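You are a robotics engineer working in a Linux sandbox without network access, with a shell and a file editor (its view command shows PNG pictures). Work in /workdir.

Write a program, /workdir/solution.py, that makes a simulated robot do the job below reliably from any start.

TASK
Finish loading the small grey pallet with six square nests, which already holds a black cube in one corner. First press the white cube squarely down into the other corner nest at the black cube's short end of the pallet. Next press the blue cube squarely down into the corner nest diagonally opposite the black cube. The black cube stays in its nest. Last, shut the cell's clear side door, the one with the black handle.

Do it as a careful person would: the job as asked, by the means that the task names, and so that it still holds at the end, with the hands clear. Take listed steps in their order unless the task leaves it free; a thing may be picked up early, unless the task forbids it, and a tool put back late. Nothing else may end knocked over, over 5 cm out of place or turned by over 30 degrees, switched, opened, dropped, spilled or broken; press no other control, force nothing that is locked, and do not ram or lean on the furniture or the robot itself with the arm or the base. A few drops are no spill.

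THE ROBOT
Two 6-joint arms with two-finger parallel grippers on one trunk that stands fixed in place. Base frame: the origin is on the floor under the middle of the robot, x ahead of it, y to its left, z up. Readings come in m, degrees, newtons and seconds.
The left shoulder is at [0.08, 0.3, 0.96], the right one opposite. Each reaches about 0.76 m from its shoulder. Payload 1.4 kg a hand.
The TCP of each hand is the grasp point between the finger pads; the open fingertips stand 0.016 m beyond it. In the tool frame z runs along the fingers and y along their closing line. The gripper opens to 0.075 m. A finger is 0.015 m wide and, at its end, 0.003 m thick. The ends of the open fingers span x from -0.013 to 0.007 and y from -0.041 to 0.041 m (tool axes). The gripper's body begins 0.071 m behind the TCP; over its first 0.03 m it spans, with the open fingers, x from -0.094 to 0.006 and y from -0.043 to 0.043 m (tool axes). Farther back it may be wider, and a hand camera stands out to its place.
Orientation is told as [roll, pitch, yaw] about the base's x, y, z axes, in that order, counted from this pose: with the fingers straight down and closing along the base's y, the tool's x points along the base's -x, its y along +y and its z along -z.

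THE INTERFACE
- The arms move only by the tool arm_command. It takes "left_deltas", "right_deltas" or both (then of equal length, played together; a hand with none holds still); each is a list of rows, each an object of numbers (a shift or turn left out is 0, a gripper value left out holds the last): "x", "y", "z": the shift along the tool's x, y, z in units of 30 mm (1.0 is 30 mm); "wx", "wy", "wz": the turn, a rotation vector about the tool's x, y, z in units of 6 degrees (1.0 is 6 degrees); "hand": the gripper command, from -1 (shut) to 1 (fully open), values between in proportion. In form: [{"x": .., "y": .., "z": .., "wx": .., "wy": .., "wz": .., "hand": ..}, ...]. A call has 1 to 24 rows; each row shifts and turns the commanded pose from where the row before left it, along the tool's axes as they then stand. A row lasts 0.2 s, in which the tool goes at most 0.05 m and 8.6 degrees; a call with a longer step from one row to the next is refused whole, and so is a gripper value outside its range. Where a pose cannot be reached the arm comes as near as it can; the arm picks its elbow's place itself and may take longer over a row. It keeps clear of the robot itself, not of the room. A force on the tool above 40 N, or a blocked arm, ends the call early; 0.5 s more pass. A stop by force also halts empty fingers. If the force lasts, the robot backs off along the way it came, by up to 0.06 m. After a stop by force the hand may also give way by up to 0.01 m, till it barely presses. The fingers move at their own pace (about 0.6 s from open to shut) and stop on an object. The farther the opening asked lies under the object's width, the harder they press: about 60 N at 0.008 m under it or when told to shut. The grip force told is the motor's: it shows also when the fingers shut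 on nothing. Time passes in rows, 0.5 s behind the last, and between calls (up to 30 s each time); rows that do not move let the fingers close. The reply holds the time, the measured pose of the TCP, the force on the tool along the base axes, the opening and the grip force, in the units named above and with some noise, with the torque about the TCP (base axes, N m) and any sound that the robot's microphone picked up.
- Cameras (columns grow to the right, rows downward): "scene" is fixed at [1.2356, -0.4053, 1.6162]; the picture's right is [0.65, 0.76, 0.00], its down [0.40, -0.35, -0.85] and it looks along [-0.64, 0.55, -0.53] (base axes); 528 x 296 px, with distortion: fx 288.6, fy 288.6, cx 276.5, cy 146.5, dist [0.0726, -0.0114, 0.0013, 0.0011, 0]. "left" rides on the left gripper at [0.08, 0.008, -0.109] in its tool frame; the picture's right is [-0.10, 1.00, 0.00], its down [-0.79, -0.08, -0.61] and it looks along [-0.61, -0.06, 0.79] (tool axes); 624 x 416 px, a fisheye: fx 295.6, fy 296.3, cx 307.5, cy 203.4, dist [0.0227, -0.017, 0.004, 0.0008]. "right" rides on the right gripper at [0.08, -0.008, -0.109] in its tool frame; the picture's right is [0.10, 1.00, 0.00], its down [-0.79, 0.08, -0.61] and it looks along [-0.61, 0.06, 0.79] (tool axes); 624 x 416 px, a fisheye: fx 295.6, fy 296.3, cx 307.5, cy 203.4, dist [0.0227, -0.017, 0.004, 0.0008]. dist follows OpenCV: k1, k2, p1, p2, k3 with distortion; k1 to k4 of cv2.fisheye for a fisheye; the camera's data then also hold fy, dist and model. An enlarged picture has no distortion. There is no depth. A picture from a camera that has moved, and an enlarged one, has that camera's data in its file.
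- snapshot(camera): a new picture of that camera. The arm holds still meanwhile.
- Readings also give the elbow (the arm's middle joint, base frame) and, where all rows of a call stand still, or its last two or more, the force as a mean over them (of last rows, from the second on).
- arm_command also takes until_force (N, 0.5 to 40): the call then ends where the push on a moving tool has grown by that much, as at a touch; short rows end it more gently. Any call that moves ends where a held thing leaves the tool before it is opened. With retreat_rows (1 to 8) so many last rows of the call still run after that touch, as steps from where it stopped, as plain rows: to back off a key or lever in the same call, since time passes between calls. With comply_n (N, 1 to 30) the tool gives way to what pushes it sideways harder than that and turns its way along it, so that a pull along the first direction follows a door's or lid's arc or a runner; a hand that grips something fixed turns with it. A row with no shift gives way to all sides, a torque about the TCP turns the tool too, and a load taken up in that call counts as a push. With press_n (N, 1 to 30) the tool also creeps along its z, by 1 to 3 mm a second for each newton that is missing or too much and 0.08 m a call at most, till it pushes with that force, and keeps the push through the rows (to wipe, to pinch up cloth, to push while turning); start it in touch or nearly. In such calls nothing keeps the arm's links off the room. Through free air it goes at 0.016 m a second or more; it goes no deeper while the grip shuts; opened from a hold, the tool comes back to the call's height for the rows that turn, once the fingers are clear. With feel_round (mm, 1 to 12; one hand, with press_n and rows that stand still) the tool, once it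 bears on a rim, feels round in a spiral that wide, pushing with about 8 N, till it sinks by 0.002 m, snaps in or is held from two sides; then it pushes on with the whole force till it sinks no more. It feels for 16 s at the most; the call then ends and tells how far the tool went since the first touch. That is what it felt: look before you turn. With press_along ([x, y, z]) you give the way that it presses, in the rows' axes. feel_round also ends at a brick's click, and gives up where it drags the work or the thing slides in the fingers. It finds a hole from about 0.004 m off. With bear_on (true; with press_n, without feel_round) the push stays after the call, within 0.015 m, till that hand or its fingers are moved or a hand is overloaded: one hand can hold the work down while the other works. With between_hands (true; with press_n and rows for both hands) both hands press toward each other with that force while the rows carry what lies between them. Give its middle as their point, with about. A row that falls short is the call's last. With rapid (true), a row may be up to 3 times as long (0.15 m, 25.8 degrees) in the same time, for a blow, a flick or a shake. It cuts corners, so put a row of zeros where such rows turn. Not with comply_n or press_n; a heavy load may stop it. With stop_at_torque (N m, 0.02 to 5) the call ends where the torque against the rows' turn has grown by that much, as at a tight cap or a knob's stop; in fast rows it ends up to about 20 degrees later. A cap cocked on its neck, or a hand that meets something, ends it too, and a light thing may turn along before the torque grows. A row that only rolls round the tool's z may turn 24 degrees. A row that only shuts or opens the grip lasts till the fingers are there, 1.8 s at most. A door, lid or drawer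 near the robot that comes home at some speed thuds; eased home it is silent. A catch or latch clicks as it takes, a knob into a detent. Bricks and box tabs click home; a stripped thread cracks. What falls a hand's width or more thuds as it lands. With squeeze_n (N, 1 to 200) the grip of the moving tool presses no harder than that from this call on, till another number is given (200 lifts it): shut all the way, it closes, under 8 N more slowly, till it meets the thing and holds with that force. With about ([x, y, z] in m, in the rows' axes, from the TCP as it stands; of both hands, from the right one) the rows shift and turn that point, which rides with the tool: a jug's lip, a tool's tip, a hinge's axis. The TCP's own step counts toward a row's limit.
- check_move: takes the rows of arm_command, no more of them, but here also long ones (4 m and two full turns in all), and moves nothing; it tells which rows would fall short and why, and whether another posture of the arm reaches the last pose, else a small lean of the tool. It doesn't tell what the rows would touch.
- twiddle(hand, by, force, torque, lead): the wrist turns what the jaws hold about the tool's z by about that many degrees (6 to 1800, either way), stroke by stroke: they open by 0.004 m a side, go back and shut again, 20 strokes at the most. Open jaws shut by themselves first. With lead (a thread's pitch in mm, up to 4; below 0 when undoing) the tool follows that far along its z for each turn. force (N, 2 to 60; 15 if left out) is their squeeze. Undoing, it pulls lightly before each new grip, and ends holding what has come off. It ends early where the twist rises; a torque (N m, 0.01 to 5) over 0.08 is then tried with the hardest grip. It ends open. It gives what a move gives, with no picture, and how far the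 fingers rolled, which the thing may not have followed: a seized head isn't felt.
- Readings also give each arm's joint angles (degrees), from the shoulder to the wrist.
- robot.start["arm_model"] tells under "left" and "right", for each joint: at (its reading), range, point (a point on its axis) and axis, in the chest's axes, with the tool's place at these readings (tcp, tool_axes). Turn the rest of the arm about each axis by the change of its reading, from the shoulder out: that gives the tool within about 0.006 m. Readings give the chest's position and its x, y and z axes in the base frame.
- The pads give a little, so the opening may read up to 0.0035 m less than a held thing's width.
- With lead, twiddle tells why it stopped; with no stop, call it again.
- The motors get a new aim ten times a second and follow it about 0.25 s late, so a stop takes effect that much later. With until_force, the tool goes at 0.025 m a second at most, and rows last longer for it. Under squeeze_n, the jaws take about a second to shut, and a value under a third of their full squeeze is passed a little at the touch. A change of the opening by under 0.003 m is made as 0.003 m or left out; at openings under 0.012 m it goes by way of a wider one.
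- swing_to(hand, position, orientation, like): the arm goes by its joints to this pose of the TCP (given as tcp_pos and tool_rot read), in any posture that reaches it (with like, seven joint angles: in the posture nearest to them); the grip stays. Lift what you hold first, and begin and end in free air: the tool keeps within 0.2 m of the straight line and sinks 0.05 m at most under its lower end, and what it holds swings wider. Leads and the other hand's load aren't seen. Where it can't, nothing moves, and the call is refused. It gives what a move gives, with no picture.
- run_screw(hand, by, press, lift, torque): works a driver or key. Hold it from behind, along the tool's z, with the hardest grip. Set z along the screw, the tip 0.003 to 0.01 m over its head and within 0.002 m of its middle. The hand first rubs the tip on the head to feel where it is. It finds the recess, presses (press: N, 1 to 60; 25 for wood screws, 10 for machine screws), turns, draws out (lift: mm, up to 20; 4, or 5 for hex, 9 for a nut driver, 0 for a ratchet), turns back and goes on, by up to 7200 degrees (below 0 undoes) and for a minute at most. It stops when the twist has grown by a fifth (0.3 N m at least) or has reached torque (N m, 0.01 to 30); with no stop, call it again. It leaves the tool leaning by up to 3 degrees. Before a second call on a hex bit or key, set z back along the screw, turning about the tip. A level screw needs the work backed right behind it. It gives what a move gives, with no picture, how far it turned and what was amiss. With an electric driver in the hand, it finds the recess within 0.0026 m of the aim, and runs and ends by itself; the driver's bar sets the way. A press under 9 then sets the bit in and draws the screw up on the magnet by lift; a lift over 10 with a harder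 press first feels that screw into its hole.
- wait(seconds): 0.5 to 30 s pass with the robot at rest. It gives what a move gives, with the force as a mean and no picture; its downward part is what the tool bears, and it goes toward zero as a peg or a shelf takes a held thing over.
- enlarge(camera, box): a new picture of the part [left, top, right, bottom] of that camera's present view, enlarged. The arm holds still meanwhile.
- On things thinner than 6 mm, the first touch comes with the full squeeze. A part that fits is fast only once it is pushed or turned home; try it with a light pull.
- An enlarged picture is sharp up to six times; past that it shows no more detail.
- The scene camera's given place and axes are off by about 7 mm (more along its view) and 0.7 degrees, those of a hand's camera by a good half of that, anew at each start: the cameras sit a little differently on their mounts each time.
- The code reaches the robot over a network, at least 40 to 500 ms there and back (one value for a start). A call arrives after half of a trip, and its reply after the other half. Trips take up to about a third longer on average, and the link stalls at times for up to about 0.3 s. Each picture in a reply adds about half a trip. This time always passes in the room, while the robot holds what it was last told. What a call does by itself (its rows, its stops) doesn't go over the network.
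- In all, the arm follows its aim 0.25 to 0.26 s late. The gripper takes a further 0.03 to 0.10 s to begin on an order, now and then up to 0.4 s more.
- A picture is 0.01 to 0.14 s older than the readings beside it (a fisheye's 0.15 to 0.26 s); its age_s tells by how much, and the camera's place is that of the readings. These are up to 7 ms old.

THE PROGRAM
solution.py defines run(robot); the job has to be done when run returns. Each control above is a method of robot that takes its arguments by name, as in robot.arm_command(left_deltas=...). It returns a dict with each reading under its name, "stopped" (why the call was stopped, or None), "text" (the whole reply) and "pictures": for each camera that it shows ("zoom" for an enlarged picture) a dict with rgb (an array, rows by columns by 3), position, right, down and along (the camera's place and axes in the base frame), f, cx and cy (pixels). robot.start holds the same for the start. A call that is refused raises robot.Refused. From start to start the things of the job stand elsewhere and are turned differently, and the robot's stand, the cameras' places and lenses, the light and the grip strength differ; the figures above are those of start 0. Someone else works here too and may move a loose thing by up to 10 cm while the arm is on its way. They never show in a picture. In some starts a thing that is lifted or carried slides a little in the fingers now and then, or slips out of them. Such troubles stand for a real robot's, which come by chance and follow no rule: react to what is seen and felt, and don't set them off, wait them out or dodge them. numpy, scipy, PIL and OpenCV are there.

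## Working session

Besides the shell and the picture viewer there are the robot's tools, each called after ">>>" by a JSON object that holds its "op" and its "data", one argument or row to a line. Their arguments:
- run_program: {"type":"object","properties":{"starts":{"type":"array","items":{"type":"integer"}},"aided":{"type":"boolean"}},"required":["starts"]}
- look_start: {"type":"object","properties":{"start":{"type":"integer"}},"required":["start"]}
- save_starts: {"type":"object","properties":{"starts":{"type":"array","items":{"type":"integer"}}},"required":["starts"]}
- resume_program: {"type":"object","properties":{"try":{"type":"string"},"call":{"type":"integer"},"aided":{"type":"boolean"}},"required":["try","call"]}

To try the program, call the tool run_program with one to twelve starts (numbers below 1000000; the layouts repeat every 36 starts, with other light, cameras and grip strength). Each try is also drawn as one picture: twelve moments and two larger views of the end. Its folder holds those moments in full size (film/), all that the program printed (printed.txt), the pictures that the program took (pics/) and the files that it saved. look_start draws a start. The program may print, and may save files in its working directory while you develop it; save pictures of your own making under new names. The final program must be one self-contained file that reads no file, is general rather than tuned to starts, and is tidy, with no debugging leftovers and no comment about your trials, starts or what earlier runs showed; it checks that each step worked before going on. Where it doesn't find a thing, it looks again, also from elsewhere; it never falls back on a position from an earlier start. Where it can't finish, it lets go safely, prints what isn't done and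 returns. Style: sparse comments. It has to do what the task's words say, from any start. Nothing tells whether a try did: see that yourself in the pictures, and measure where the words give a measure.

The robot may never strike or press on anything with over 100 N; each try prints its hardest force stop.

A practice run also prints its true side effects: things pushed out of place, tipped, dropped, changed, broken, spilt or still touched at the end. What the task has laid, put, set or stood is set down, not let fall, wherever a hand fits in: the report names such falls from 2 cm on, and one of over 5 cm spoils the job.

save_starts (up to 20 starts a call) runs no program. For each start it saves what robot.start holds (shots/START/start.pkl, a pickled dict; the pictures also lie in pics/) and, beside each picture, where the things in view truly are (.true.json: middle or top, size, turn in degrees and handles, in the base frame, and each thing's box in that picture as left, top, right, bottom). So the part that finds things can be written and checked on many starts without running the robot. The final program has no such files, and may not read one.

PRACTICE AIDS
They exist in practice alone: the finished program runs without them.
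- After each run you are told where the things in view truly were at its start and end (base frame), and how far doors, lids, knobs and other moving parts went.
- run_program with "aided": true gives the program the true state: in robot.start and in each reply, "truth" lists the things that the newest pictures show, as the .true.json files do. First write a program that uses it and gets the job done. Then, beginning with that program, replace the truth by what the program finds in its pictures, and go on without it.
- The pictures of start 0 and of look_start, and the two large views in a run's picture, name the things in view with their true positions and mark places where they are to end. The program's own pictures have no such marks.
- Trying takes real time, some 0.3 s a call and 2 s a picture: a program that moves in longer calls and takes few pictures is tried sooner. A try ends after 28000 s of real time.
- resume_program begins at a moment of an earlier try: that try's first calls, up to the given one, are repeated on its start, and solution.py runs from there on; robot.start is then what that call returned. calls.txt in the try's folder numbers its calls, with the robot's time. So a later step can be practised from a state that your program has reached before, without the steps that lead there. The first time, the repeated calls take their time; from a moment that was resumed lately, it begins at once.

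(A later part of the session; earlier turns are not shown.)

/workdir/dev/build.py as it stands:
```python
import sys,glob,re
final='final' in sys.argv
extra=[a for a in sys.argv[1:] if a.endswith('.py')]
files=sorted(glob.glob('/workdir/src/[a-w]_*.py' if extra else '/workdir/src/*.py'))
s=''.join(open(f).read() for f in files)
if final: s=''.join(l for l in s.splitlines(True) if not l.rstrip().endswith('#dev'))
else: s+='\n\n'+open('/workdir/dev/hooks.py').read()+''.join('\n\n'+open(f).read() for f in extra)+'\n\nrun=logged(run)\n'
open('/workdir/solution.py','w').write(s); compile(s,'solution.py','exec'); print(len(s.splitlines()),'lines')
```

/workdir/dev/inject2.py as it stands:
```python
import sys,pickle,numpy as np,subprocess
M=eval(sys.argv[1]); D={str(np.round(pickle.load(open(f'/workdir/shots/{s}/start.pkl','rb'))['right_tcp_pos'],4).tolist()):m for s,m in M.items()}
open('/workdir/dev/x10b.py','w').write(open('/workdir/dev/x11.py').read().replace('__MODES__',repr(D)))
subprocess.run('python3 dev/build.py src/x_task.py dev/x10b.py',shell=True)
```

View /workdir/runs/037_start305/film.png

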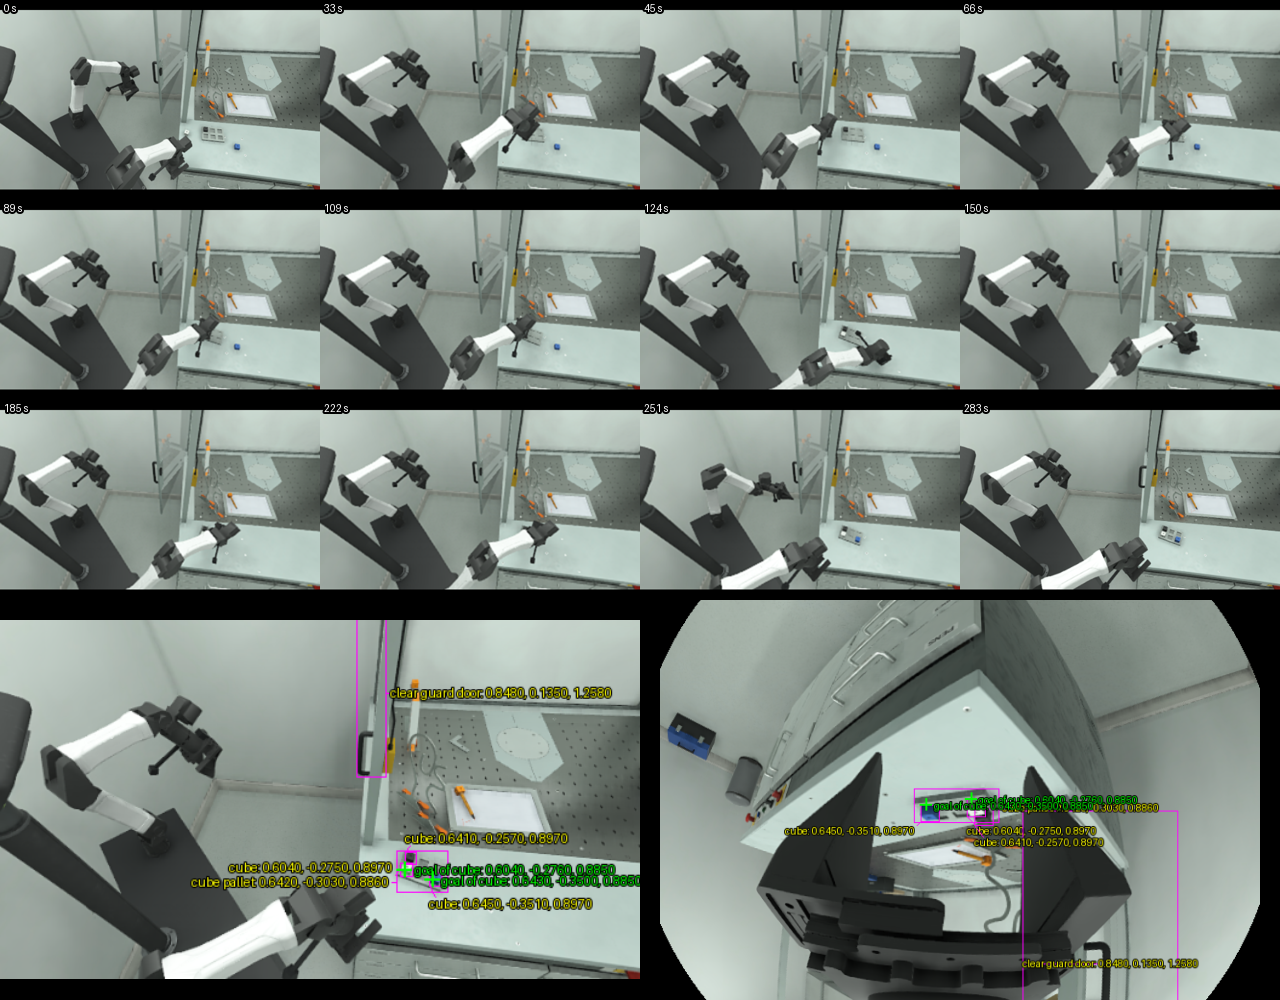

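```bash
cd /workdir && python3 dev/inject2.py "{2:'blind',16:'blind',25:'blind',22:'blind'}" && cat dev/x11.py | head -60
```

```text
1856 lines
_spot=World.spot_pallet
_cnt=[0]
def spot(self):
    _cnt[0]+=1
    if _mode(self.robot)=='blind' or (_mode(self.robot)=='late' and _cnt[0]<2): note('TROUBLE injected scene'); return False
    return _spot(self)
World.spot_pallet=spot
MODES=__MODES__
def _mode(robot): return MODES.get(str(np.round(robot.start['right_tcp_pos'],4).tolist()))
_survey=Job.survey
def survey(self,wanted):
    if _mode(self.robot)=='noblue' and any(c.name=='blue' for c in wanted):
        self.world.search_cube=lambda *a: False
    return _survey(self,wanted)
Job.survey=survey
_sc=World.search_cube
def sc(self,view,cube,*a):
    if _mode(self.robot)=='noblue' and cube.name=='blue': return False
    return _sc(self,view,cube,*a)
World.search_cube=sc
_ins=Job.insert
def ins(self,arm,plan):
    if _mode(self.robot)=='stuck':
        self.move(arm, arm.raised(arm.pose, 0.02)); raise Trouble('injected: never goes in')
    return _ins(self,arm,plan)
Job.insert=ins
```

>>> {"op": "run_program", "data": {
  "starts": [2,16,22,25]
}}

```text
start 2: the program ran to its end; ended at 221 s after 101 calls; force stops 0; side effects: none; picture: runs/038_start2/film.png
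truly, at the start (base frame, m): cube middle [0.543, -0.218, 0.892], turned 13.0 degrees; pallet front left nest top [0.566, -0.298, 0.885], turned -45.0 degrees; cube middle [0.704, -0.477, 0.892], turned -10.0 degrees; pallet front right nest top [0.625, -0.358, 0.885], turned -45.0 degrees; clear guard door middle [0.797, 0.198, 1.258], turned to 12.0 degrees (shut 0.0, open 95.0); cube middle [0.595, -0.269, 0.897], turned -45.0 degrees; cube pallet middle [0.61, -0.313, 0.886], turned -45.0 degrees
truly, at the end (base frame, m): cube middle [0.566, -0.299, 0.897], turned 45.0 degrees; pallet front left nest top [0.566, -0.298, 0.885], turned -45.0 degrees; cube middle [0.627, -0.357, 0.897], turned 45.0 degrees; pallet front right nest top [0.625, -0.358, 0.885], turned -45.0 degrees; clear guard door middle [0.848, 0.135, 1.258], turned to -0.0 degrees (shut 0.0, open 95.0); cube middle [0.595, -0.269, 0.897], turned -45.0 degrees; cube pallet middle [0.61, -0.313, 0.886], turned -45.0 degrees
truly, parts that move: clear guard door turns from 0 (shut) to 95 (open) degrees: 12 at the start, -0 to 12 on the way, -0 at the end; wavy front clamp lever turns from 0 (shut) to 90 (open) degrees: -0 at the start, -0 to -0 on the way, -0 at the end; wavy rear clamp lever turns from 0 (shut) to 90 (open) degrees: -0 at the start, -0 to -0 on the way, -0 at the end; spiral front clamp lever turns from 0 (shut) to 90 (open) degrees: -0 at the start, -0 to -0 on the way, -0 at the end; spiral rear clamp lever turns from 0 (shut) to 90 (open) degrees: -0 at the start, -0 to -0 on the way, -0 at the end; pen drawer slides from 0 (shut) to 400 (open) mm: 0 at the start, 0 to 0 on the way, 0 at the end; cube drawer slides from 0 (shut) to 400 (open) mm: 0 at the start, 0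 to 0 on the way, 0 at the end
Done.

start 16: the program ran to its end; ended at 176 s after 46 calls; force stops 0; side effects: none; picture: runs/038_start16/film.png
truly, at the start (base frame, m): cube middle [0.573, 0.192, 0.892], turned 172.0 degrees; pallet front left nest top [0.557, 0.064, 0.885], turned -45.0 degrees; cube middle [0.689, -0.089, 0.892], turned -81.0 degrees; pallet front right nest top [0.617, 0.004, 0.885], turned -45.0 degrees; clear guard door middle [0.797, 0.552, 1.258], turned to 12.0 degrees (shut 0.0, open 95.0); cube middle [0.587, 0.093, 0.897], turned -45.0 degrees; cube pallet middle [0.602, 0.049, 0.886], turned -45.0 degrees; pen middle [0.569, 0.068, 0.615], turned -49.0 degrees; wavy contour stand middle [0.794, 0.152, 1.019], turned -90.0 degrees; wavy rear clamp lever middle [0.795, 0.181, 0.894], turned to -0.0 degrees (shut 0.0, open 90.0); spiral contour stand middle [0.829, 0.258, 1.029], turned -90.0 degrees; spiral rear clamp lever middle [0.831, 0.287, 0.894], turned to -0.0 degrees (shut 0.0, open 90.0); wavy front clamp lever middle [0.795, 0.11, 0.894], turned to -0.0 degrees (shut 0.0, open 90.0); spiral front clamp lever middle [0.831, 0.216, 0.894], turned to -0.0 degrees (shut 0.0, open 90.0)
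truly, at the end (base frame, m): cube middle [0.61, 0.196, 0.892], turned -153.0 degrees; pallet front left nest top [0.557, 0.064, 0.885], turned -45.0 degrees; cube middle [0.689, -0.089, 0.892], turned -81.0 degrees; pallet front right nest top [0.617, 0.004, 0.885], turned -45.0 degrees; clear guard door middle [0.797, 0.552, 1.258], turned to 12.0 degrees (shut 0.0, open 95.0); cube middle [0.587, 0.093, 0.897], turned -45.0 degrees
truly, parts that move: clear guard door turns from 0 (shut) to 95 (open) degrees: 12 at the start, 12 to 12 on the way, 12 at the end; wavy rear clamp lever turns from 0 (shut) to 90 (open) degrees: -0 at the start, -0 to -0 on the way, -0 at the end; spiral rear clamp lever turns from 0 (shut) to 90 (open) degrees: -0 at the start, -0 to -0 on the way, -0 at the end; wavy front clamp lever turns from 0 (shut) to 90 (open) degrees: -0 at the start, -0 to -0 on the way, -0 at the end; spiral front clamp lever turns from 0 (shut) to 90 (open) degrees: -0 at the start, -0 to -0 on the way, -0 at the end; pen drawer slides from 0 (shut) to 400 (open) mm: 0 at the start, 0 to 0 on the way, 0 at the end
Setback: the white cube is not where it was
Setback: the white cube is not where it was
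Setback: there is no way to take the white cube
Setback: there is no way to take the white cube
Setback: there is no way to take the white cube
Setback: there is no way to take the white cube
Setback: there is no way to take the white cube
Setback: there is no way to take the white cube
Not done: the white cube is not seen in its nest; the blue cube is not seen in its nest; the door is not shut

start 22: the program ran to its end; ended at 613 s after 97 calls; force stops 0; side effects: none; picture: runs/038_start22/film.png
truly, at the start (base frame, m): cube middle [0.542, 0.098, 0.892], turned -128.0 degrees; pallet front left nest top [0.616, -0.004, 0.885], turned -45.0 degrees; cube middle [0.74, -0.197, 0.892], turned -18.0 degrees; pallet front right nest top [0.675, -0.063, 0.885], turned -45.0 degrees; clear guard door middle [0.797, 0.481, 1.258], turned to 12.0 degrees (shut 0.0, open 95.0); cube pallet middle [0.66, -0.018, 0.886], turned -45.0 degrees; cube middle [0.646, 0.026, 0.897], turned -45.0 degrees; pen middle [0.569, -0.003, 0.615], turned -49.0 degrees; pen drawer middle [0.698, -0.106, 0.64], slid to 0.0 (shut 0.0, open 0.4)
truly, at the end (base frame, m): cube middle [0.542, 0.098, 0.892], turned -128.0 degrees; pallet front left nest top [0.616, -0.004, 0.885], turned -45.0 degrees; cube middle [0.74, -0.197, 0.892], turned -18.0 degrees; pallet front right nest top [0.675, -0.063, 0.885], turned -45.0 degrees; clear guard door middle [0.797, 0.481, 1.258], turned to 12.0 degrees (shut 0.0, open 95.0)
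truly, parts that move: clear guard door turns from 0 (shut) to 95 (open) degrees: 12 at the start, 12 to 12 on the way, 12 at the end; pen drawer slides from 0 (shut) to 400 (open) mm: 0 at the start, 0 to 0 on the way, 0 at the end; wavy front clamp lever turns from 0 (shut) to 90 (open) degrees: -0 at the start, -0 to -0 on the way, -0 at the end; wavy rear clamp lever turns from 0 (shut) to 90 (open) degrees: -0 at the start, -0 to -0 on the way, -0 at the end
Setback: not all things can be found
Setback: not all things can be found
Setback: not all things can be found
Setback: not all things can be found
Setback: not all things can be found
Setback: not all things can be found
Setback: not all things can be found
Setback: not all things can be found
Not done: the white cube is not seen in its nest; the blue cube is not seen in its nest; the black cube is not seen in its nest; the door is not shut

start 25: the program ran to its end; ended at 276 s after 123 calls; force stops 0; side effects: none; picture: runs/038_start25/film.png
truly, at the start (base frame, m): cube middle [0.602, -0.013, 0.892], turned 42.0 degrees; pallet front left nest top [0.676, -0.085, 0.885], turned -45.0 degrees; cube middle [0.765, -0.27, 0.892], turned 95.0 degrees; pallet front right nest top [0.735, -0.144, 0.885], turned -45.0 degrees; clear guard door middle [0.868, 0.41, 1.258], turned to 12.0 degrees (shut 0.0, open 95.0); cube pallet middle [0.721, -0.1, 0.886], turned -45.0 degrees; cube middle [0.706, -0.055, 0.897], turned -45.0 degrees
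truly, at the end (base frame, m): cube middle [0.668, -0.075, 0.897], turned 28.0 degrees; pallet front left nest top [0.668, -0.074, 0.885], turned -63.0 degrees; cube middle [0.707, -0.149, 0.897], turned 117.0 degrees; pallet front right nest top [0.706, -0.149, 0.885], turned -63.0 degrees; clear guard door middle [0.919, 0.347, 1.258], turned to -0.0 degrees (shut 0.0, open 95.0)
truly, parts that move: clear guard door turns from 0 (shut) to 95 (open) degrees: 12 at the start, -0 to 12 on the way, -0 at the end; wavy front clamp lever turns from 0 (shut) to 90 (open) degrees: -0 at the start, -0 to -0 on the way, -0 at the end; wavy rear clamp lever turns from 0 (shut) to 90 (open) degrees: -0 at the start, -0 to -0 on the way, -0 at the end; spiral front clamp lever turns from 0 (shut) to 90 (open) degrees: -0 at the start, -0 to -0 on the way, -0 at the end; spiral rear clamp lever turns from 0 (shut) to 90 (open) degrees: -0 at the start, -0 to -0 on the way, -0 at the end; pen drawer slides from 0 (shut) to 400 (open) mm: 0 at the start, 0 to 0 on the way, 0 at the end; cube drawer slides from 0 (shut) to 400 (open) mm: 0 at the start, 0 to 0 on the way, 0 at the end
Done.
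```

```bash
cd /workdir && cut -c1-230 runs/038_start16/notes.txt | head -120; echo; cut -c1-200 runs/038_start22/notes.txt | head -50
```

```text
calibrate left 0.9625 [-4.5 -0.2 -3.1] [0.1 0.1 0.2] [0.4 0.4 0.5 0.9 1.  0.9 0.7 0.3 0.4 0.3 0.3]
calibrate right 0.9375 [-0.3  3.2  9. ] [-0. -0. -0.] [0.4 0.4 0.4 0.4 0.2 0.5 0.9 0.9 0.9 0.9 0.2]
TROUBLE injected scene
route 1000.0 (0.048, 0, 0)
  [4] snapshot right
search pallet [0.27 0.16 0.22 0.22 0.28 0.26 0.25 0.18] [556.2 -13.9 879.8] 139.9269
search pallet [0.3  0.24 0.29 0.24 0.29 0.19 0.3  0.26] [588.8  19.1 879.4] 140.6875
search pallet [0.32 0.27 0.24 0.26 0.23 0.15 0.25 0.25] [576.    2.4 880.6] 138.0871
search pallet [0.42 0.31 0.27 0.29 0.33 0.19 0.3  0.31] [597.4  27.7 877.6] 140.0672
search pallet [0.26 0.23 0.25 0.2  0.17 0.22 0.17 0.22] [ 736.5 -418.1  879.6] 136.4158
search pallet [0.61 0.37 0.42 0.32 0.42 0.43 0.37 0.29] [606.5  34.5 879.1] 142.7872
  lock 0.59 d [-0.  -8.8  8. ] [ 1.4 -3.5  0.3] spread 12.0 4
    swing 0.59 d [-14.2   1.    7. ] [ 0.6 -4.8 -2.3] spread 12.0 4
    swing 0.73 d [ 24.4 -20.9   5.7] [ 2.8 -1.7  4.5] spread 12.0 4
    swing 0.55 d [-29.6  14.    5.1] [ 0.2 -5.6 -4.1] spread 12.0 4
    swing 0.84 d [ 35.6 -27.1   5.7] [ 3.3 -0.8  6.2] spread 12.0 4
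    colour black [0.58 0.59 0.58]
    colour black [0.36 0.36 0.36]
    colour black [0.56 0.57 0.56]
    colour black [0.99 1.01 1.02]
black [0.   0.76 0.   0.  ]
cell [0.   0.7  0.88 0.86 0.85 0.85 0.85 0.84 0.86] [560.7 195.7 880. ] -36.9191
    colour white [0.78 0.79 0.78]
  fit white 0.84 [0.8 0.4 0. ] [ 0.  -0.  -1.5]
    colour white [0.78 0.79 0.78]
    colour white [0.92 0.92 0.92]
  fit white 0.51 [-0.3  0.5 -0. ] [-0.   0.  -3.8]
    colour white [0.92 0.92 0.92]
    colour white [0.93 0.94 0.93]
  fit white 0.49 [-0.4  0.5 -0.1] [-0.5  0.4 -3.9]
    colour white [0.93 0.94 0.93]
    colour white [0.68 0.68 0.68]
  fit white 0.47 [ 0.3  1.1 -0. ] [ 2.7 -0.  -2.2]
    colour white [0.68 0.68 0.68]
    colour white [0.91 0.92 0.91]
  fit white 0.29 [-0.6  0.7  0.1] [-0.  -0.   1.9]
    colour white [0.91 0.92 0.91]
    colour white [0.65 0.67 0.66]
  fit white 0.25 [-1.3  2.   0.3] [ 0.1 -0.5  1.4]
    colour white [0.65 0.67 0.66]
    colour white [0.91 0.92 0.91]
  fit white 0.36 [-1.4  0.9  0.1] [ 0.   0.  -3.1]
    colour white [0.91 0.92 0.91]
    colour white [0.82 0.82 0.82]
  fit white 0.27 [-0.8  1.7  0.3] [-0.3  1.4 -1.3]
    colour white [0.82 0.82 0.82]
    colour white [0.96 0.96 0.95]
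  fit white 0.56 [0.3 0.  0.2] [ 0.4 -0.4  0.7]
    colour white [0.96 0.96 0.95]
    colour white [0.89 0.89 0.88]
  fit white 0.47 [0.  0.2 0.1] [ 0.2 -0.3  1.3]
    colour white [0.89 0.89 0.88]
    colour white [0.92 0.92 0.92]
  fit white 0.32 [0.1 0.7 0.2] [-0.1 -0.7 -0.4]
    colour white [0.92 0.92 0.92]
    colour white [0.9  0.9  0.89]
  fit white 0.38 [0.8 0.2 0.3] [ 1.4  0.5 -1.6]
    colour white [0.9  0.9  0.89]
    colour white [0.88 0.88 0.87]
  fit white 0.18 [ 0.2 -0.1  0. ] [0.1 0.1 0.6]
    colour white [0.88 0.88 0.87]
    colour white [0.87 0.86 0.86]
  fit white 0.52 [2.  2.  1.1] [0.4 0.2 0.4]
    colour white [0.95 0.94 0.94]
    colour white [0.79 0.79 0.78]
  fit white 0.30 [-0.3  0.3  0.1] [-1.1 -0.2  0.4]
    colour white [0.79 0.79 0.78]
    colour white [0.88 0.9  0.9 ]
  fit white 0.31 [0.4 0.  0.1] [ 2.6  1.5 -0.2]
    colour white [0.88 0.9  0.9 ]
    colour white [0.96 0.95 0.95]
  fit white 0.47 [1.2 1.3 0.5] [-2.7  0.9  0.6]
    colour white [0.96 0.95 0.95]
    colour white [0.86 0.86 0.86]
  fit white 0.56 [0.8 0.6 0.5] [ 4.2 -3.5  0.8]
    colour white [0.86 0.86 0.86]
    colour white [0.92 0.93 0.93]
  fit white 0.30 [-0.7  0.4  0. ] [ 0.   0.  -1.8]
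    colour white [0.92 0.93 0.93]
    colour white [0.92 0.93 0.93]
  fit white 0.33 [-0.9  0.5  0. ] [ 0.   0.2 -2.1]
    colour white [0.92 0.93 0.93]
    colour white [0.74 0.75 0.75]
  fit white 0.25 [0.2 1.6 0.3] [-0.2  0.2 -1.3]
    colour white [0.74 0.75 0.75]
    colour white [0.89 0.89 0.88]
  fit white 0.30 [0.1 0.1 0. ] [-0.  -0.   2.1]
    colour white [0.89 0.89 0.88]
    colour white [0.9  0.9  0.89]
  fit white 0.39 [ 1.7 -1.4 -0. ] [-0.3 -0.   1.8]
    colour white [0.9  0.9  0.89]
    colour white [0.69 0.71 0.7 ]
  fit white 0.34 [1.7 0.1 0.1] [-1.7 -0.4  2. ]
    colour white [0.69 0.71 0.7 ]
    colour white [0.89 0.89 0.89]
  fit white 0.29 [-0.8  0.2 -0. ] [-0.   0.   2.1]
    colour white [0.89 0.89 0.89]
    colour white [0.9  0.91 0.9 ]
  fit white 0.30 [-0.9  0.3 -0. ] [-0.2  0.1  2. ]
    colour white [0.9  0.91 0.9 ]
    colour white [0.72 0.73 0.73]
  fit white 0.22 [1.2 1.2 0.3] [-1.2 -1.5 -0.4]
    colour white [0.72 0.73 0.73]
    colour white [0.86 0.86 0.86]
  fit white 0.20 [ 0.1 -0.2  0.2] [ 0.1 -0.   0.3]
    colour white [0.86 0.86 0.86]
    colour white [0.74 0.75 0.75]
  fit white 0.25 [-0.1  0.2  0.1] [-0.   0.1 -0.3]
    colour white [0.74 0.75 0.75]
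    colour white [0.82 0.83 0.82]
  fit white 0.21 [-0.2 -1.  -0.2] [ 1.   0.2 -0.8]
    colour white [0.82 0.83 0.82]
    colour white [0.86 0.86 0.86]
  fit white 0.24 [-0.  -1.6 -0.4] [ 1.1 -0.8  0.5]
    colour white [0.86 0.86 0.86]
    colour white [0.88 0.88 0.88]
  fit white 0.24 [-1.   0.8  0.2] [ 0.1 -0.7 -0.5]
    colour white [0.88 0.88 0.88]
    colour white [0.81 0.81 0.8 ]
  fit white 0.28 [-2.5 -0.5 -0.5] [-0.3 -0.7  0.3]

calibrate left 0.9375 [ 2.6 -4.5 -2.6] [0.2 0.1 0.1] [0.4 0.4 0.6 0.9 0.9 0.9 0.8 0.2 0.3 0.2 0.2]
calibrate right 0.925 [-0.   1.8 -2.4] [-0.1  0.   0. ] [0.4 0.4 0.9 0.9 0.9 0.9 0.9 0.4 0.4 0.4 0.3]
TROUBLE injected scene
route 1000.0 (0.048, 0, 0)
  [4] snapshot right
search pallet [0.62 0.54 0.67 0.54 0.36 0.35 0.52 0.45] [668.5  11.6 879.3] 46.7415
  lock 0.68 d [ 4.6 -5.1 -0.3] [1.4 1.5 0.3] spread 12.0 4
    swing 0.66 d [-0.6 -2.1  1.6] [ 0.8  1.1 -0.5] spread 12.0 4
    swing 0.69 d [ 8.6 -7.5 -1.3] [1.8 1.8 0.8] spread 12.0 4
    swing 0.43 d [-24.4  21.3   0.9] [-0.9 -0.9 -6. ] spread 12.0 4
    swing 0.61 d [ 14.8 -11.4  -2.1] [2.2 2.4 1.9] spread 12.0 4
    colour black [0.51 0.52 0.49]
    colour black [0.45 0.46 0.44]
    colour black [0.28 0.3  0.28]
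    colour black [0.54 0.56 0.54]
black [0.37 0.12 0.35 0.  ]
cell [0.   0.71 0.73 0.68 0.71 0.69 0.34 0.68 0.72] [581.1 142.  880. ] -43.1965
route 153.2 (0.048, 0, 0)
  [6] snapshot right
  lock 0.64 d [  5.5 -11.8  -1.8] [0.4 2.6 1. ] spread 12.0 4
    swing 0.64 d [-21.8  13.7  -1.6] [1.  3.1 1.5] spread 12.0 4
    swing 0.64 d [  7.2 -14.6  -1.4] [0.7 2.9 1.5] spread 12.0 4
    swing 0.47 d [-2.7 31.1 -4.8] [2.9 1.9 2. ] spread 12.0 4
    swing 0.66 d [  8.8 -17.3  -0.7] [1.1 3.2 1.9] spread 12.0 4
    colour black [0.58 0.58 0.56]
    colour black [0.47 0.47 0.44]
    colour black [0.45 0.46 0.45]
    colour black [0.69 0.69 0.69]
black [0.   0.05 0.29 0.  ]
cell [0.   0.49 0.5  0.42 0.68 0.4  0.7  0.72 0.72] [580.6 142.4 880. ] -42.8069
route 127.4 (0.048, 0, 0)
  [8] snapshot right
  lock 0.58 d [ 6.7 -9.8 -4.6] [0.1 2.4 1.1] spread 12.0 4
    swing 0.43 d [-4.2 28.8 -1.6] [2.7 2.5 3.4] spread 12.0 4
    swing 0.47 d [27.4 -0.2 -5. ] [3.4 2.2 3.1] spread 12.0 4
    swing 0.43 d [-5.3 33.4 -1.7] [2.4 2.4 2.6] spread 12.0 4
    swing 0.57 d [  8.5 -15.3  -3.9] [0.8 2.8 2.2] spread 12.0 4
    colour black [0.55 0.55 0.53]
    colour black [0.4  0.41 0.39]
    colour black [0.71 0.7  0.71]
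    colour black [0.88 0.9  0.89]
black [0.   0.18 0.   0.  ]
cell [0.   0.47 0.77 0.5  0.78 0.76 0.67 0.75 0.67] [581.3 143.5 880. ] -43.1848
route 110.9 (0.048, 0, 0)
  [10] snapshot right
  lock 0.60 d [ 5.6 -9.2  0.1] [0.2 2.3 0.6] spread 12.0 4
    swing 0.50 d [ 0.9 -3.7  0.9] [-0.6  1.7 -0.7] spread 12.0 4
    swing 0.60 d [  7.2 -12.1   0.3] [0.7 2.5 1.2] spread 12.0 4
    swing 0.41 d [-11.6  14.1  -0.9] [-2.7 -0.2 -4.9] spread 12.0 4
    swing 0.60 d [  8.8 -15.    0.7] [1.1 2.9 1.8] spread 12.0 4
```

View /workdir/runs/038_start16/film.png

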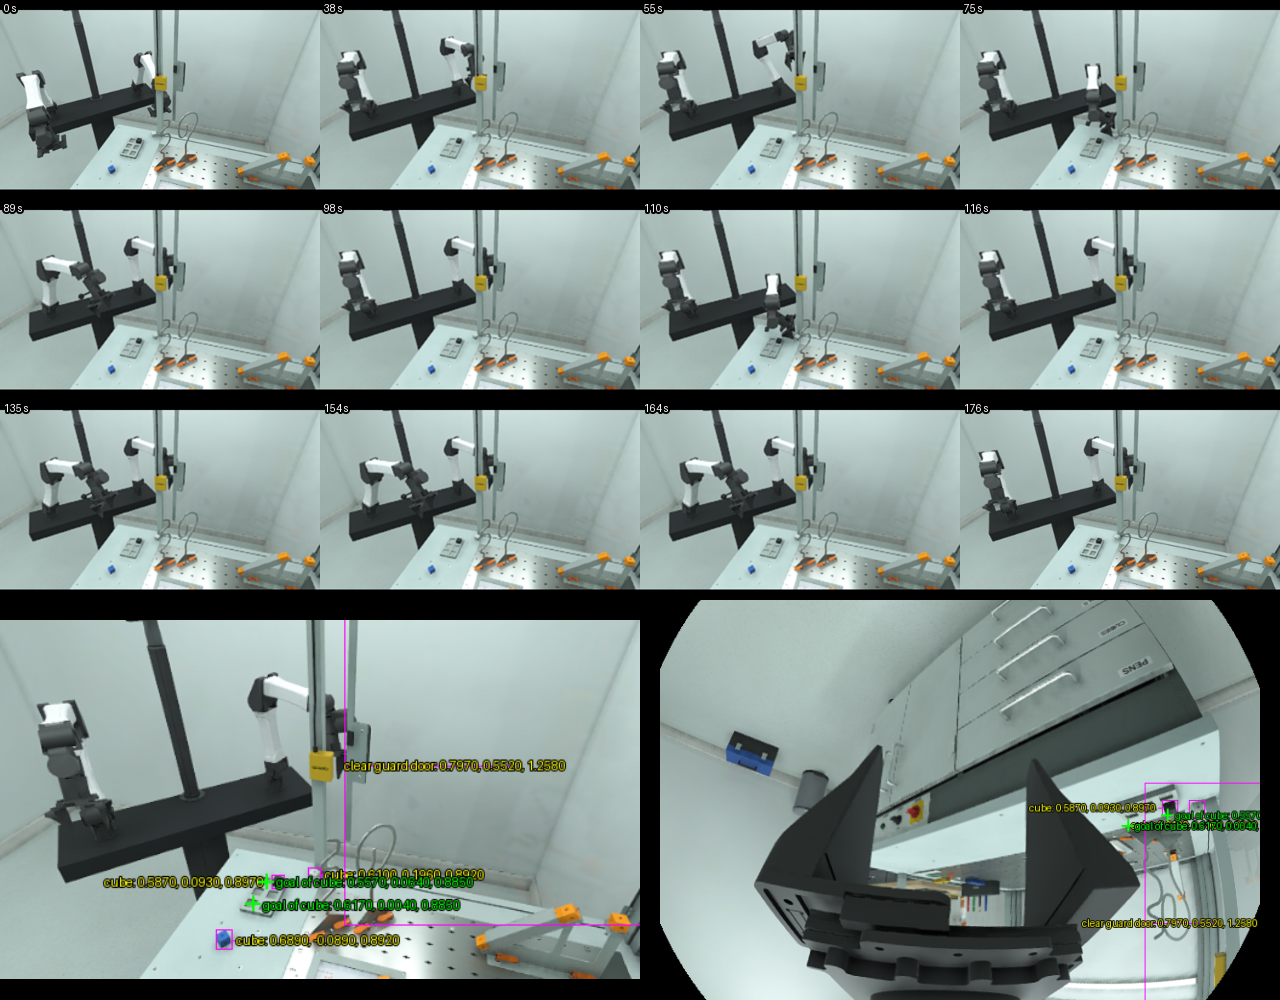

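```bash
cd /workdir && cat src/f_plan.py; cat dev/t46.py
```

```text
# ---------------------------------------------------------------- planning

@functools.lru_cache(maxsize=None)
def hand_spheres(opening):
    """Spheres (x, y, z, radius) that fill the hand, in the tool's axes."""
    spheres = []
    for z in (0.0155, 0.011, 0.006, 0, -0.006, -0.012, -0.02, -0.028, -0.037, -0.046, -0.055, -0.064):
        back, thickness = (np.interp(-z, -Fingers.sections[:, 0], Fingers.sections[:, i]) for i in (1, 2))
        across = np.linspace(back, Fingers.face, 3 + int(-back / 0.012))
        spheres += [(x, side * (opening / 2 + y), z, max(0.0, -0.06 * z))
                    for x in across for y in (0, thickness) for side in (1, -1)]
    spheres += [(x, side * (opening / 2 + y), z, 0.009) for x, z in ((-0.09, -0.055), (-0.072, -0.046))
                for y in (0.008, 0.02) for side in (1, -1)]
    spheres += [(x, y, z, 0.018) for x in (-0.08, -0.056, -0.032, -0.008)
                for y in (-0.03, -0.01, 0.01, 0.03) for z in (-0.076, -0.094)]
    spheres += [(-0.044, 0, z, 0.045) for z in (-0.125, -0.15, -0.175)]
    spheres += [(x, 0, -0.112, 0.008) for x in (0.005, 0.02, 0.035, 0.05, 0.065)]
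    return np.array(spheres)


def clearances(arm, q, opening, boxes, grip=None):
    """The distance from the arm, with the cube that it holds by this grip, to each box."""
    hand, spheres = arm.true(q), hand_spheres(round(opening, 3))
    elbow, wrist, neck = arm.links(q + arm.error[:6])[1:] + arm.error[6:]
    points = [hand(spheres[:, :3]), [hand(arm.mount.p)], np.linspace(elbow, wrist, 6), np.linspace(wrist, neck, 3)]
    radii = [spheres[:, 3], [0.0165], np.full(6, 0.05), np.full(3, 0.055)]
    if grip is not None:
        points.append((hand @ grip.inverse())(CUBE_SKIN))
        radii.append(np.zeros(len(CUBE_SKIN)))
    points, radii = np.vstack(points), np.concatenate(radii)
    return np.array([(box.distance(points) - radii).min() for box in boxes])


def ease(arm, pose, opening, boxes, leeway=0.0):
    """From 0, barely possible, to 2, with room and reach to spare; below 0 if the hand can't be there."""
    q, above = arm.joints(pose), arm.joints(pose.shifted(0.02 * EZ))
    if q is None or above is None:
        return -9.0
    room = (clearances(arm, q, opening, boxes).min() - 0.0015 + leeway) / 0.005
    reach = (arm.spare_reach(above) - 0.005 + leeway) / 0.03
    if min(room, reach) < 0:
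        return -9.0
    failures = sum(np.linalg.norm((pose.p - p.p)[:2]) < 0.015 and pose.apart(p)[1] < 8 for p in arm.mishaps)
    return (min(room, reach, 1) + (min(room, 1) + min(reach, 1)) / 2) * 0.4 ** failures


def stand_off(arm, grasp, opening, boxes):
    """A place above and behind a grasp from which to take a closer look."""
    back = -unit(grasp.R[:, 2] * LEVEL)
    poses = [arm.raised(grasp.shifted(0.028 * rot(EZ, veer) @ back), 0.045) for veer in (0, 30, -30, 60, -60)]
    return max(poses, key=lambda pose: min(clearances(arm, arm.needs(pose), opening, boxes).min(), 0.015))


def route(arm, goal, boxes, margin=0.009):
    """Poses that lead to the goal clear of the boxes, keeping a held cube as low as may be."""
    start, opening, grip = arm.pose, arm.width, arm.load.grip if arm.load else None
    at_start = clearances(arm, arm.q, opening, boxes, grip)
    at_goal = clearances(arm, arm.needs(goal), opening, boxes, grip)

    def slack(poses):
        stops, worst = [arm.q] + [arm.joints(p) for p in poses], 1.0
        if any(q is None for q in stops):
            return -1.0
        for a, b in zip(stops, stops[1:]):
            distance, angle = arm.true(a).apart(arm.true(b))
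            for q in np.linspace(a, b, 2 + int(distance / 0.008 + angle / 4))[1:]:
                gone, left = (0.15 * np.linalg.norm((arm.true(q).p - end.p)[:2]) for end in (start, goal))
                need = np.minimum(margin, np.minimum(at_start + gone, at_goal + left) - 0.001)
                worst = (clearances(arm, q, opening, boxes, grip) - need).min(initial=worst)
                if worst < -0.004:
                    return worst
        return worst

    ways = itertools.product((0.048, 0.057, 0.072, 0.11, 0.17), (0, 0.03, 0.06, 0.11), (0, 0.03, 0.06, 0.11))
    best = -0.004, None
    for height, first, last in sorted(ways, key=lambda w: w[0] * (8 if grip else 1) + w[1] + w[2]):
        rise, fall = (max(0.0, float(TABLE + height - end.p[2])) for end in (start, goal))
        poses = [arm.raised(start, rise)] * (rise > 0.002) + [arm.raised(start, rise, first)] * (first > 0)
        poses += [arm.raised(goal, fall, last)] * (last > 0) + [arm.raised(goal, fall)] * (fall > 0.002) + [goal]
        best = max(best, (slack(poses), poses), key=lambda b: b[0])
        if best[0] >= 0:
            break
    note('route', mm(best[0]), (height, first, last))  #dev
    if best[1] is None:
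        raise Trouble('there is no free way for the %s arm' % arm.side)
    return best[1]


# grip and grasp are the hand's pose as seen from the cube: once it is held, and as it stands before
Plan = collections.namedtuple('Plan', 'merit arm grip target grasp opening', defaults=(None, None))
SET_FREE, GRIP_SAG = 0.035, 0.0012
SKEWS = (0, -12, 12, -24, 24, -35, 35)
# for the right hand: how far short of the pallet, height over the shoulder, veer and lean
LOOKOUTS = ((0.13, 0.09, 8, 32), (0.13, 0.13, 25, 40), (0.15, 0.09, -15, 40), (0.2, 0.07, 5, 20), (0.16, 0.11, 12, 28))


def best_of(plans):
    return max(filter(None, plans), key=lambda plan: plan.merit, default=None)


def grips(loose=False):
    """Ways to hold a cube from its -x side, with their merit. Loose ones will only do to fetch it."""
    for lean, past_middle in itertools.product((24, 30, 36, 41, 45, 48, 51, 53, 55, 57, 59),
                                               (0.007, 0.003, -0.001) + (-0.005,) * loose):
        tips = hand_axes(0, lean) @ [Fingers.face, 0, Fingers.tip]
        place = [past_middle - Fingers.tip * np.sin(np.radians(lean)), 0, -0.002 - tips[2]]
        yield -((lean - 41) / 22) ** 2 - 60 * (0.007 - past_middle), Pose(place, hand_axes(0, lean))


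def with_grasp(plan, pose, boxes, skews=SKEWS):
    """The plan with the easiest way to get its grip on a cube at this pose; closing fingers turn a cube square."""
    arm, best = plan.arm, plan._replace(merit=-np.inf)
    outward, tips = heading(pose.p - arm.base), plan.grip([0, 0, Fingers.tip])[0]
    for skew, quarter in itertools.product(skews, range(0, 360, 90)):
        if abs(wrap(pose.yaw + quarter + skew - outward)) > 80:
            continue
        grasp = flat((0, 0, 0), quarter + skew) @ plan.grip
        width = (CUBE - 2 * BEVEL) * np.abs(grasp.R[:, 1]).sum() + 2 * BEVEL
        for spare, cost in ((0.021, 0), (0.011, 0.3), (0.006, 0.8)):
            merit = plan.merit - cost - abs(skew) * (0.02 + 3 * (0.007 - tips))
            if merit + 2 > best.merit:
                there = ease(arm, pose @ grasp, width + spare, boxes)
                if there >= 0 and merit + there > best.merit:
                    best = plan._replace(merit=merit + there, grasp=grasp, opening=width + spare)
    return best


def takings(plans, pose, boxes, skews=SKEWS):
    """Those of the plans that can be begun on a cube at this pose, best first."""
    plans = [with_grasp(plan, pose, boxes, skews) for plan in plans]
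    return sorted((plan for plan in plans if plan.grasp), key=lambda plan: -plan.merit)


def placings(arm, seat, boxes):
    """The ways to hold a cube in this seat, best first: from a long side, where no cube hides the nests."""
    plans = []
    for (merit, grip), quarter in itertools.product(grips(), (90, 270)):
        target = seat @ flat((0, 0, 0), quarter)
        there = ease(arm, target @ grip, SET_FREE, boxes)
        if there >= 0:
            plans.append(Plan(merit + there, arm, grip, target))
    return sorted(plans, key=lambda plan: -plan.merit)


def free_spots(world, cube):
    """Places on the bench where the cube can stand well apart from all else, nearest first."""
    boxes = [box for thing in world.known() if thing not in (cube, world.cell) for box in thing.boxes()]
    spots = [world.cell.pose([x, y, CUBE / 2])
             for x in np.arange(0.02, 0.45, 0.025) for y in np.arange(-0.23, -0.06, 0.025)]
    spots = [p for p in spots if min(box.distance(p) for box in boxes) > 0.04]
    return sorted(spots, key=lambda p: np.linalg.norm(p - cube.pose.p))


def resting_place(world, arm):
    """Where the held cube can be set down."""
    load, boxes = arm.load, world.boxes([arm.load.cube])
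    places = (flat(spot, load.cube.pose.yaw) for spot in free_spots(world, load.cube))
    return next((place for place in places if ease(arm, place @ load.grip, 0.05, boxes) > 0.3), load.origin)


def plan_fetch(world, arms, cube, options):
    """A move of the cube to a place from which one of these placings can be made, or None."""
    boxes, plans = world.boxes([cube]), []
    takes = takings([Plan(merit, arm, grip, None) for arm in arms for merit, grip in grips(True)], cube.pose, boxes)
    for take in takes[:3]:
        yaw = heading((cube.pose @ take.grasp).R[:, 1]) - 90
        for spot, turned in itertools.product(free_spots(world, cube)[:60:2], (0, -15, 15, -30, 30, -45, 45)):
            target = flat(spot, yaw + turned)
            if ease(take.arm, target @ take.grip, take.opening, boxes) > 0.6:
                cost = 3 + 3 * np.linalg.norm(spot - cube.pose.p) + abs(turned) / 150
                plans += [take._replace(merit=take.merit + onward.merit - cost, target=target)
                          for onward in takings(options[:2], target, boxes, (0,))]
        if plans:
            return best_of(plans)
    return None


def hook(pose, azimuth, lean, roll):
    """The hand's pose with the back of a shut finger on the far top edge of a cube at this pose."""
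    axes, outward, overhang = hand_axes(azimuth, lean, roll), rot(EZ, azimuth)[:, 0], 0.007
    far = ((pose(CUBE_FOOT) - pose.p) @ outward).max() + overhang
    height = CUBE / 2 - overhang * np.tan(np.radians(80 - lean))
    tip = [-0.001, -0.0028 * np.sign(axes[2, 1]), Fingers.tip]
    return Pose(pose.p + far * outward + height * EZ - axes @ tip, axes)


def plan_rake(world, arm, cube, options):
    """A slide of the cube toward the arm, to a place from which one of these placings can be made, or None."""
    start, boxes, plans = cube.pose, world.boxes([cube]), []
    others = world.boxes([cube, world.cell]) + world.cell.screens()

    def room(pose):
        return min(box.distance(pose(CUBE_SKIN)).min() for box in others)

    for veer in (0, -12, 12, -24, 24, -36, 36):
        azimuth = heading(start.p - arm.base) + veer
        hooks = [hook(start, azimuth, lean, roll) for lean in (56, 61, 65) for roll in (90, -90)]
        merits = [ease(arm, hand, 0, boxes) for hand in hooks]
        for way in np.arange(0.01, 0.09, 0.01):
            slide = -way * rot(EZ, azimuth)[:, 0]
            target = start.shifted(slide)
            merits = [merit if merit < 0 else min(merit, ease(arm, hand.shifted(slide), 0, boxes))
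                      for merit, hand in zip(merits, hooks)]
            if max(merits) < 0 or room(target) < min(0.008, room(start)) or world.cell.margin(target.p) < 0.028:
                break
            grasp = start.inverse() @ hooks[int(np.argmax(merits))]
            cost = 0.4 + 5 * way + abs(veer) / 100 + 0.6 * (2 - max(merits))
            plans += [Plan(onward.merit - cost, arm, None, target, grasp, 0)
                      for onward in takings(options[:8], target, boxes, SKEWS[:3])[:1]]
    return best_of(plans)


def plan_draw(world, arm, cube):
    """Where to slide the pallet, by the cube held in it, if that makes this cube's nest much easier to reach."""
    now, plans = world.pallet.pose, []
    hand, handle = now.inverse() @ arm.pose, arm.load.cube
    loose = [c.pose.p for c in world.cubes.values() if c.pose and c.name not in world.seated and c is not handle]

    def merit(pose):
        world.put_pallet(pose)
        boxes = world.boxes([cube, handle, world.pallet])
        options = placings(arm, world.seat(cube), boxes)
        there, room = ease(arm, pose @ hand, SET_FREE, boxes, 0.003), world.pallet.boxes()[0].distance
        clear = all(room(p) > 0.026 for p in loose)
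        world.put_pallet(now)
        return options[0].merit + 0.2 * there if options and there >= 0 and clear else -9.0

    as_it_is = merit(now)
    if as_it_is > 1.3:
        return None
    for way, turned, veer in itertools.product((0.014, 0.022, 0.030, 0.036), (0, -10, 10, -20, 20), (0, -35, 35)):
        pose = flat(now.p + way * rot(EZ, heading(arm.base - now.p) + veer)[:, 0], now.yaw + turned)
        if all(np.linalg.norm(pose(Pallet.nests) - home(Pallet.nests), axis=1).max() < 0.042
               and pose.apart(home)[1] < 22 for home in world.homes):
            plans.append((merit(pose) - 10 * way - abs(turned) / 100, pose))
    best, pose = max(plans, key=lambda p: p[0], default=(-9, None))
    return pose if best > as_it_is + 0.2 else None


def door_lookouts(world, arm):
    """Poses from which the hand's camera has both the pallet and the door's handle in view, best first."""
    view, found = arm.view_of(arm.robot.start['pictures'][arm.side]), []
    view.hidden = cv2.dilate(view.hidden, np.ones((31, 31), np.uint8))
    doors = [world.door] if world.door else [Door(world.cell, angle) for angle in range(4, 25, 4)]
    boxes = world.boxes() + [box for door in doors for box in door.boxes()]
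    handle = np.vstack([door.bar(5) for door in doors])
    pallet = world.pallet.pose(Pallet.rims(1).point)
    for swing, reach, height, veer, lean in itertools.product((-45, -30, -15, 0, 15), (0.24, 0.31, 0.38), (0.12, 0.2),
                                                              (0, -20, -40, -60), (35, 45, 55, 65)):
        pose = Pose(arm.base + rot(EZ, swing) @ [reach, 0, height], hand_axes(swing + veer, lean))
        q, view.pose = arm.joints(pose), pose @ arm.eye
        if q is not None and np.all((q > arm.LOW + 8) & (q < arm.HIGH - 8)):
            shown = unhidden(view, pallet, doors + [world.cell], 35).mean() + unhidden(view, handle, [], 35).mean()
            steep = unit(view.pose.p - world.pallet.pose.p)[2]
            if shown > 1.2 and clearances(arm, q, OPEN, boxes).min() > 0.045:
                found.append((3 * shown + steep - np.linalg.norm(view.pose.p - world.pallet.pose.p), pose))
    chosen = []
    for _, pose in sorted(found, key=lambda f: -f[0]):
        if len(chosen) < 5 and all(pose.apart(other)[0] > 0.06 for other in chosen):
            chosen.append(pose)
    return chosen


def plan_push(world, arm):
    """The hand's pose, as seen from the door, in which shut fingers can push it all the way."""
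    fixed, plans = world.boxes([world.door]), []
    for y, z, azimuth, lean in itertools.product((-0.70, -0.66, -0.62), (0.11, 0.15, 0.19), (0, 15, 30), (65, 75, 85)):
        axes = hand_axes(azimuth, lean)
        push = Pose(np.array([-0.007, y, z]) - 0.016 * axes[:, 2], axes)
        doors = [Door(world.cell, angle) for angle in np.linspace(max(world.door.angle, 0) + 3, -2.5, 5)]
        worst = min(ease(arm, door.pose @ push.shifted(0.01 * way * EX), 0, fixed + door.boxes()[1:])
                    for door in doors for way in (-2, 0))
        plans.append((worst - azimuth / 100 - 3 * y - abs(lean - 80) / 100, worst, push))
    _, worst, push = max(plans, key=lambda p: p[0])
    if worst < 0:
        raise Trouble('the door is out of reach')
    return push
exec(open('/workdir/dev/common.py').read())
from multiprocessing import Pool
def one(run):
    try: R=recs(run)
    except Exception: return ''
    out=[]; done=set()
    for r in R:
        side=r['hand'][3]
        if r['f']!='lock' or side in done: continue
        done.add(side); v,W=restore(run,r,'before'); arm=Arm(Fake(int(run.split('start')[1])),side); arm.eye=Pose(*r['hand'][:2]).inverse(); arm.read=v.H
        NOTES.clear(); t=time.process_time(); ok=W.lock(arm,v,([W.cell] if side=='left' else [])+W.pallet_set()); t=time.process_time()-t
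        sh=[l.split()[1][1:] for l in NOTES]; d=(v.pose@arm.eye.inverse()).apart(Pose(*r['vp'])@arm.eye.inverse())
        s='%s %s%s'%(side[0],' '.join(sh),'' if ok else ' NO')+(' d%.0f/%.1f'%(d[0]*1e3,d[1]) if d[0]>.002 else '')
        if side=='left' and ok: s+=' door %s %.1f'%(int(W.find_door(v)),W.door.angle if W.door else 0)
        out.append(s)
    return run[-8:]+' | '+' | '.join(out)+' %.0fs'%t
runs=sorted(r.split('/')[-1] for r in sum([glob.glob('/workdir/runs/%s*'%a) for a in sys.argv[1:]],[]))
with Pool(os.cpu_count()) as p: print('\n'.join(filter(None,p.map(one,runs))))
```

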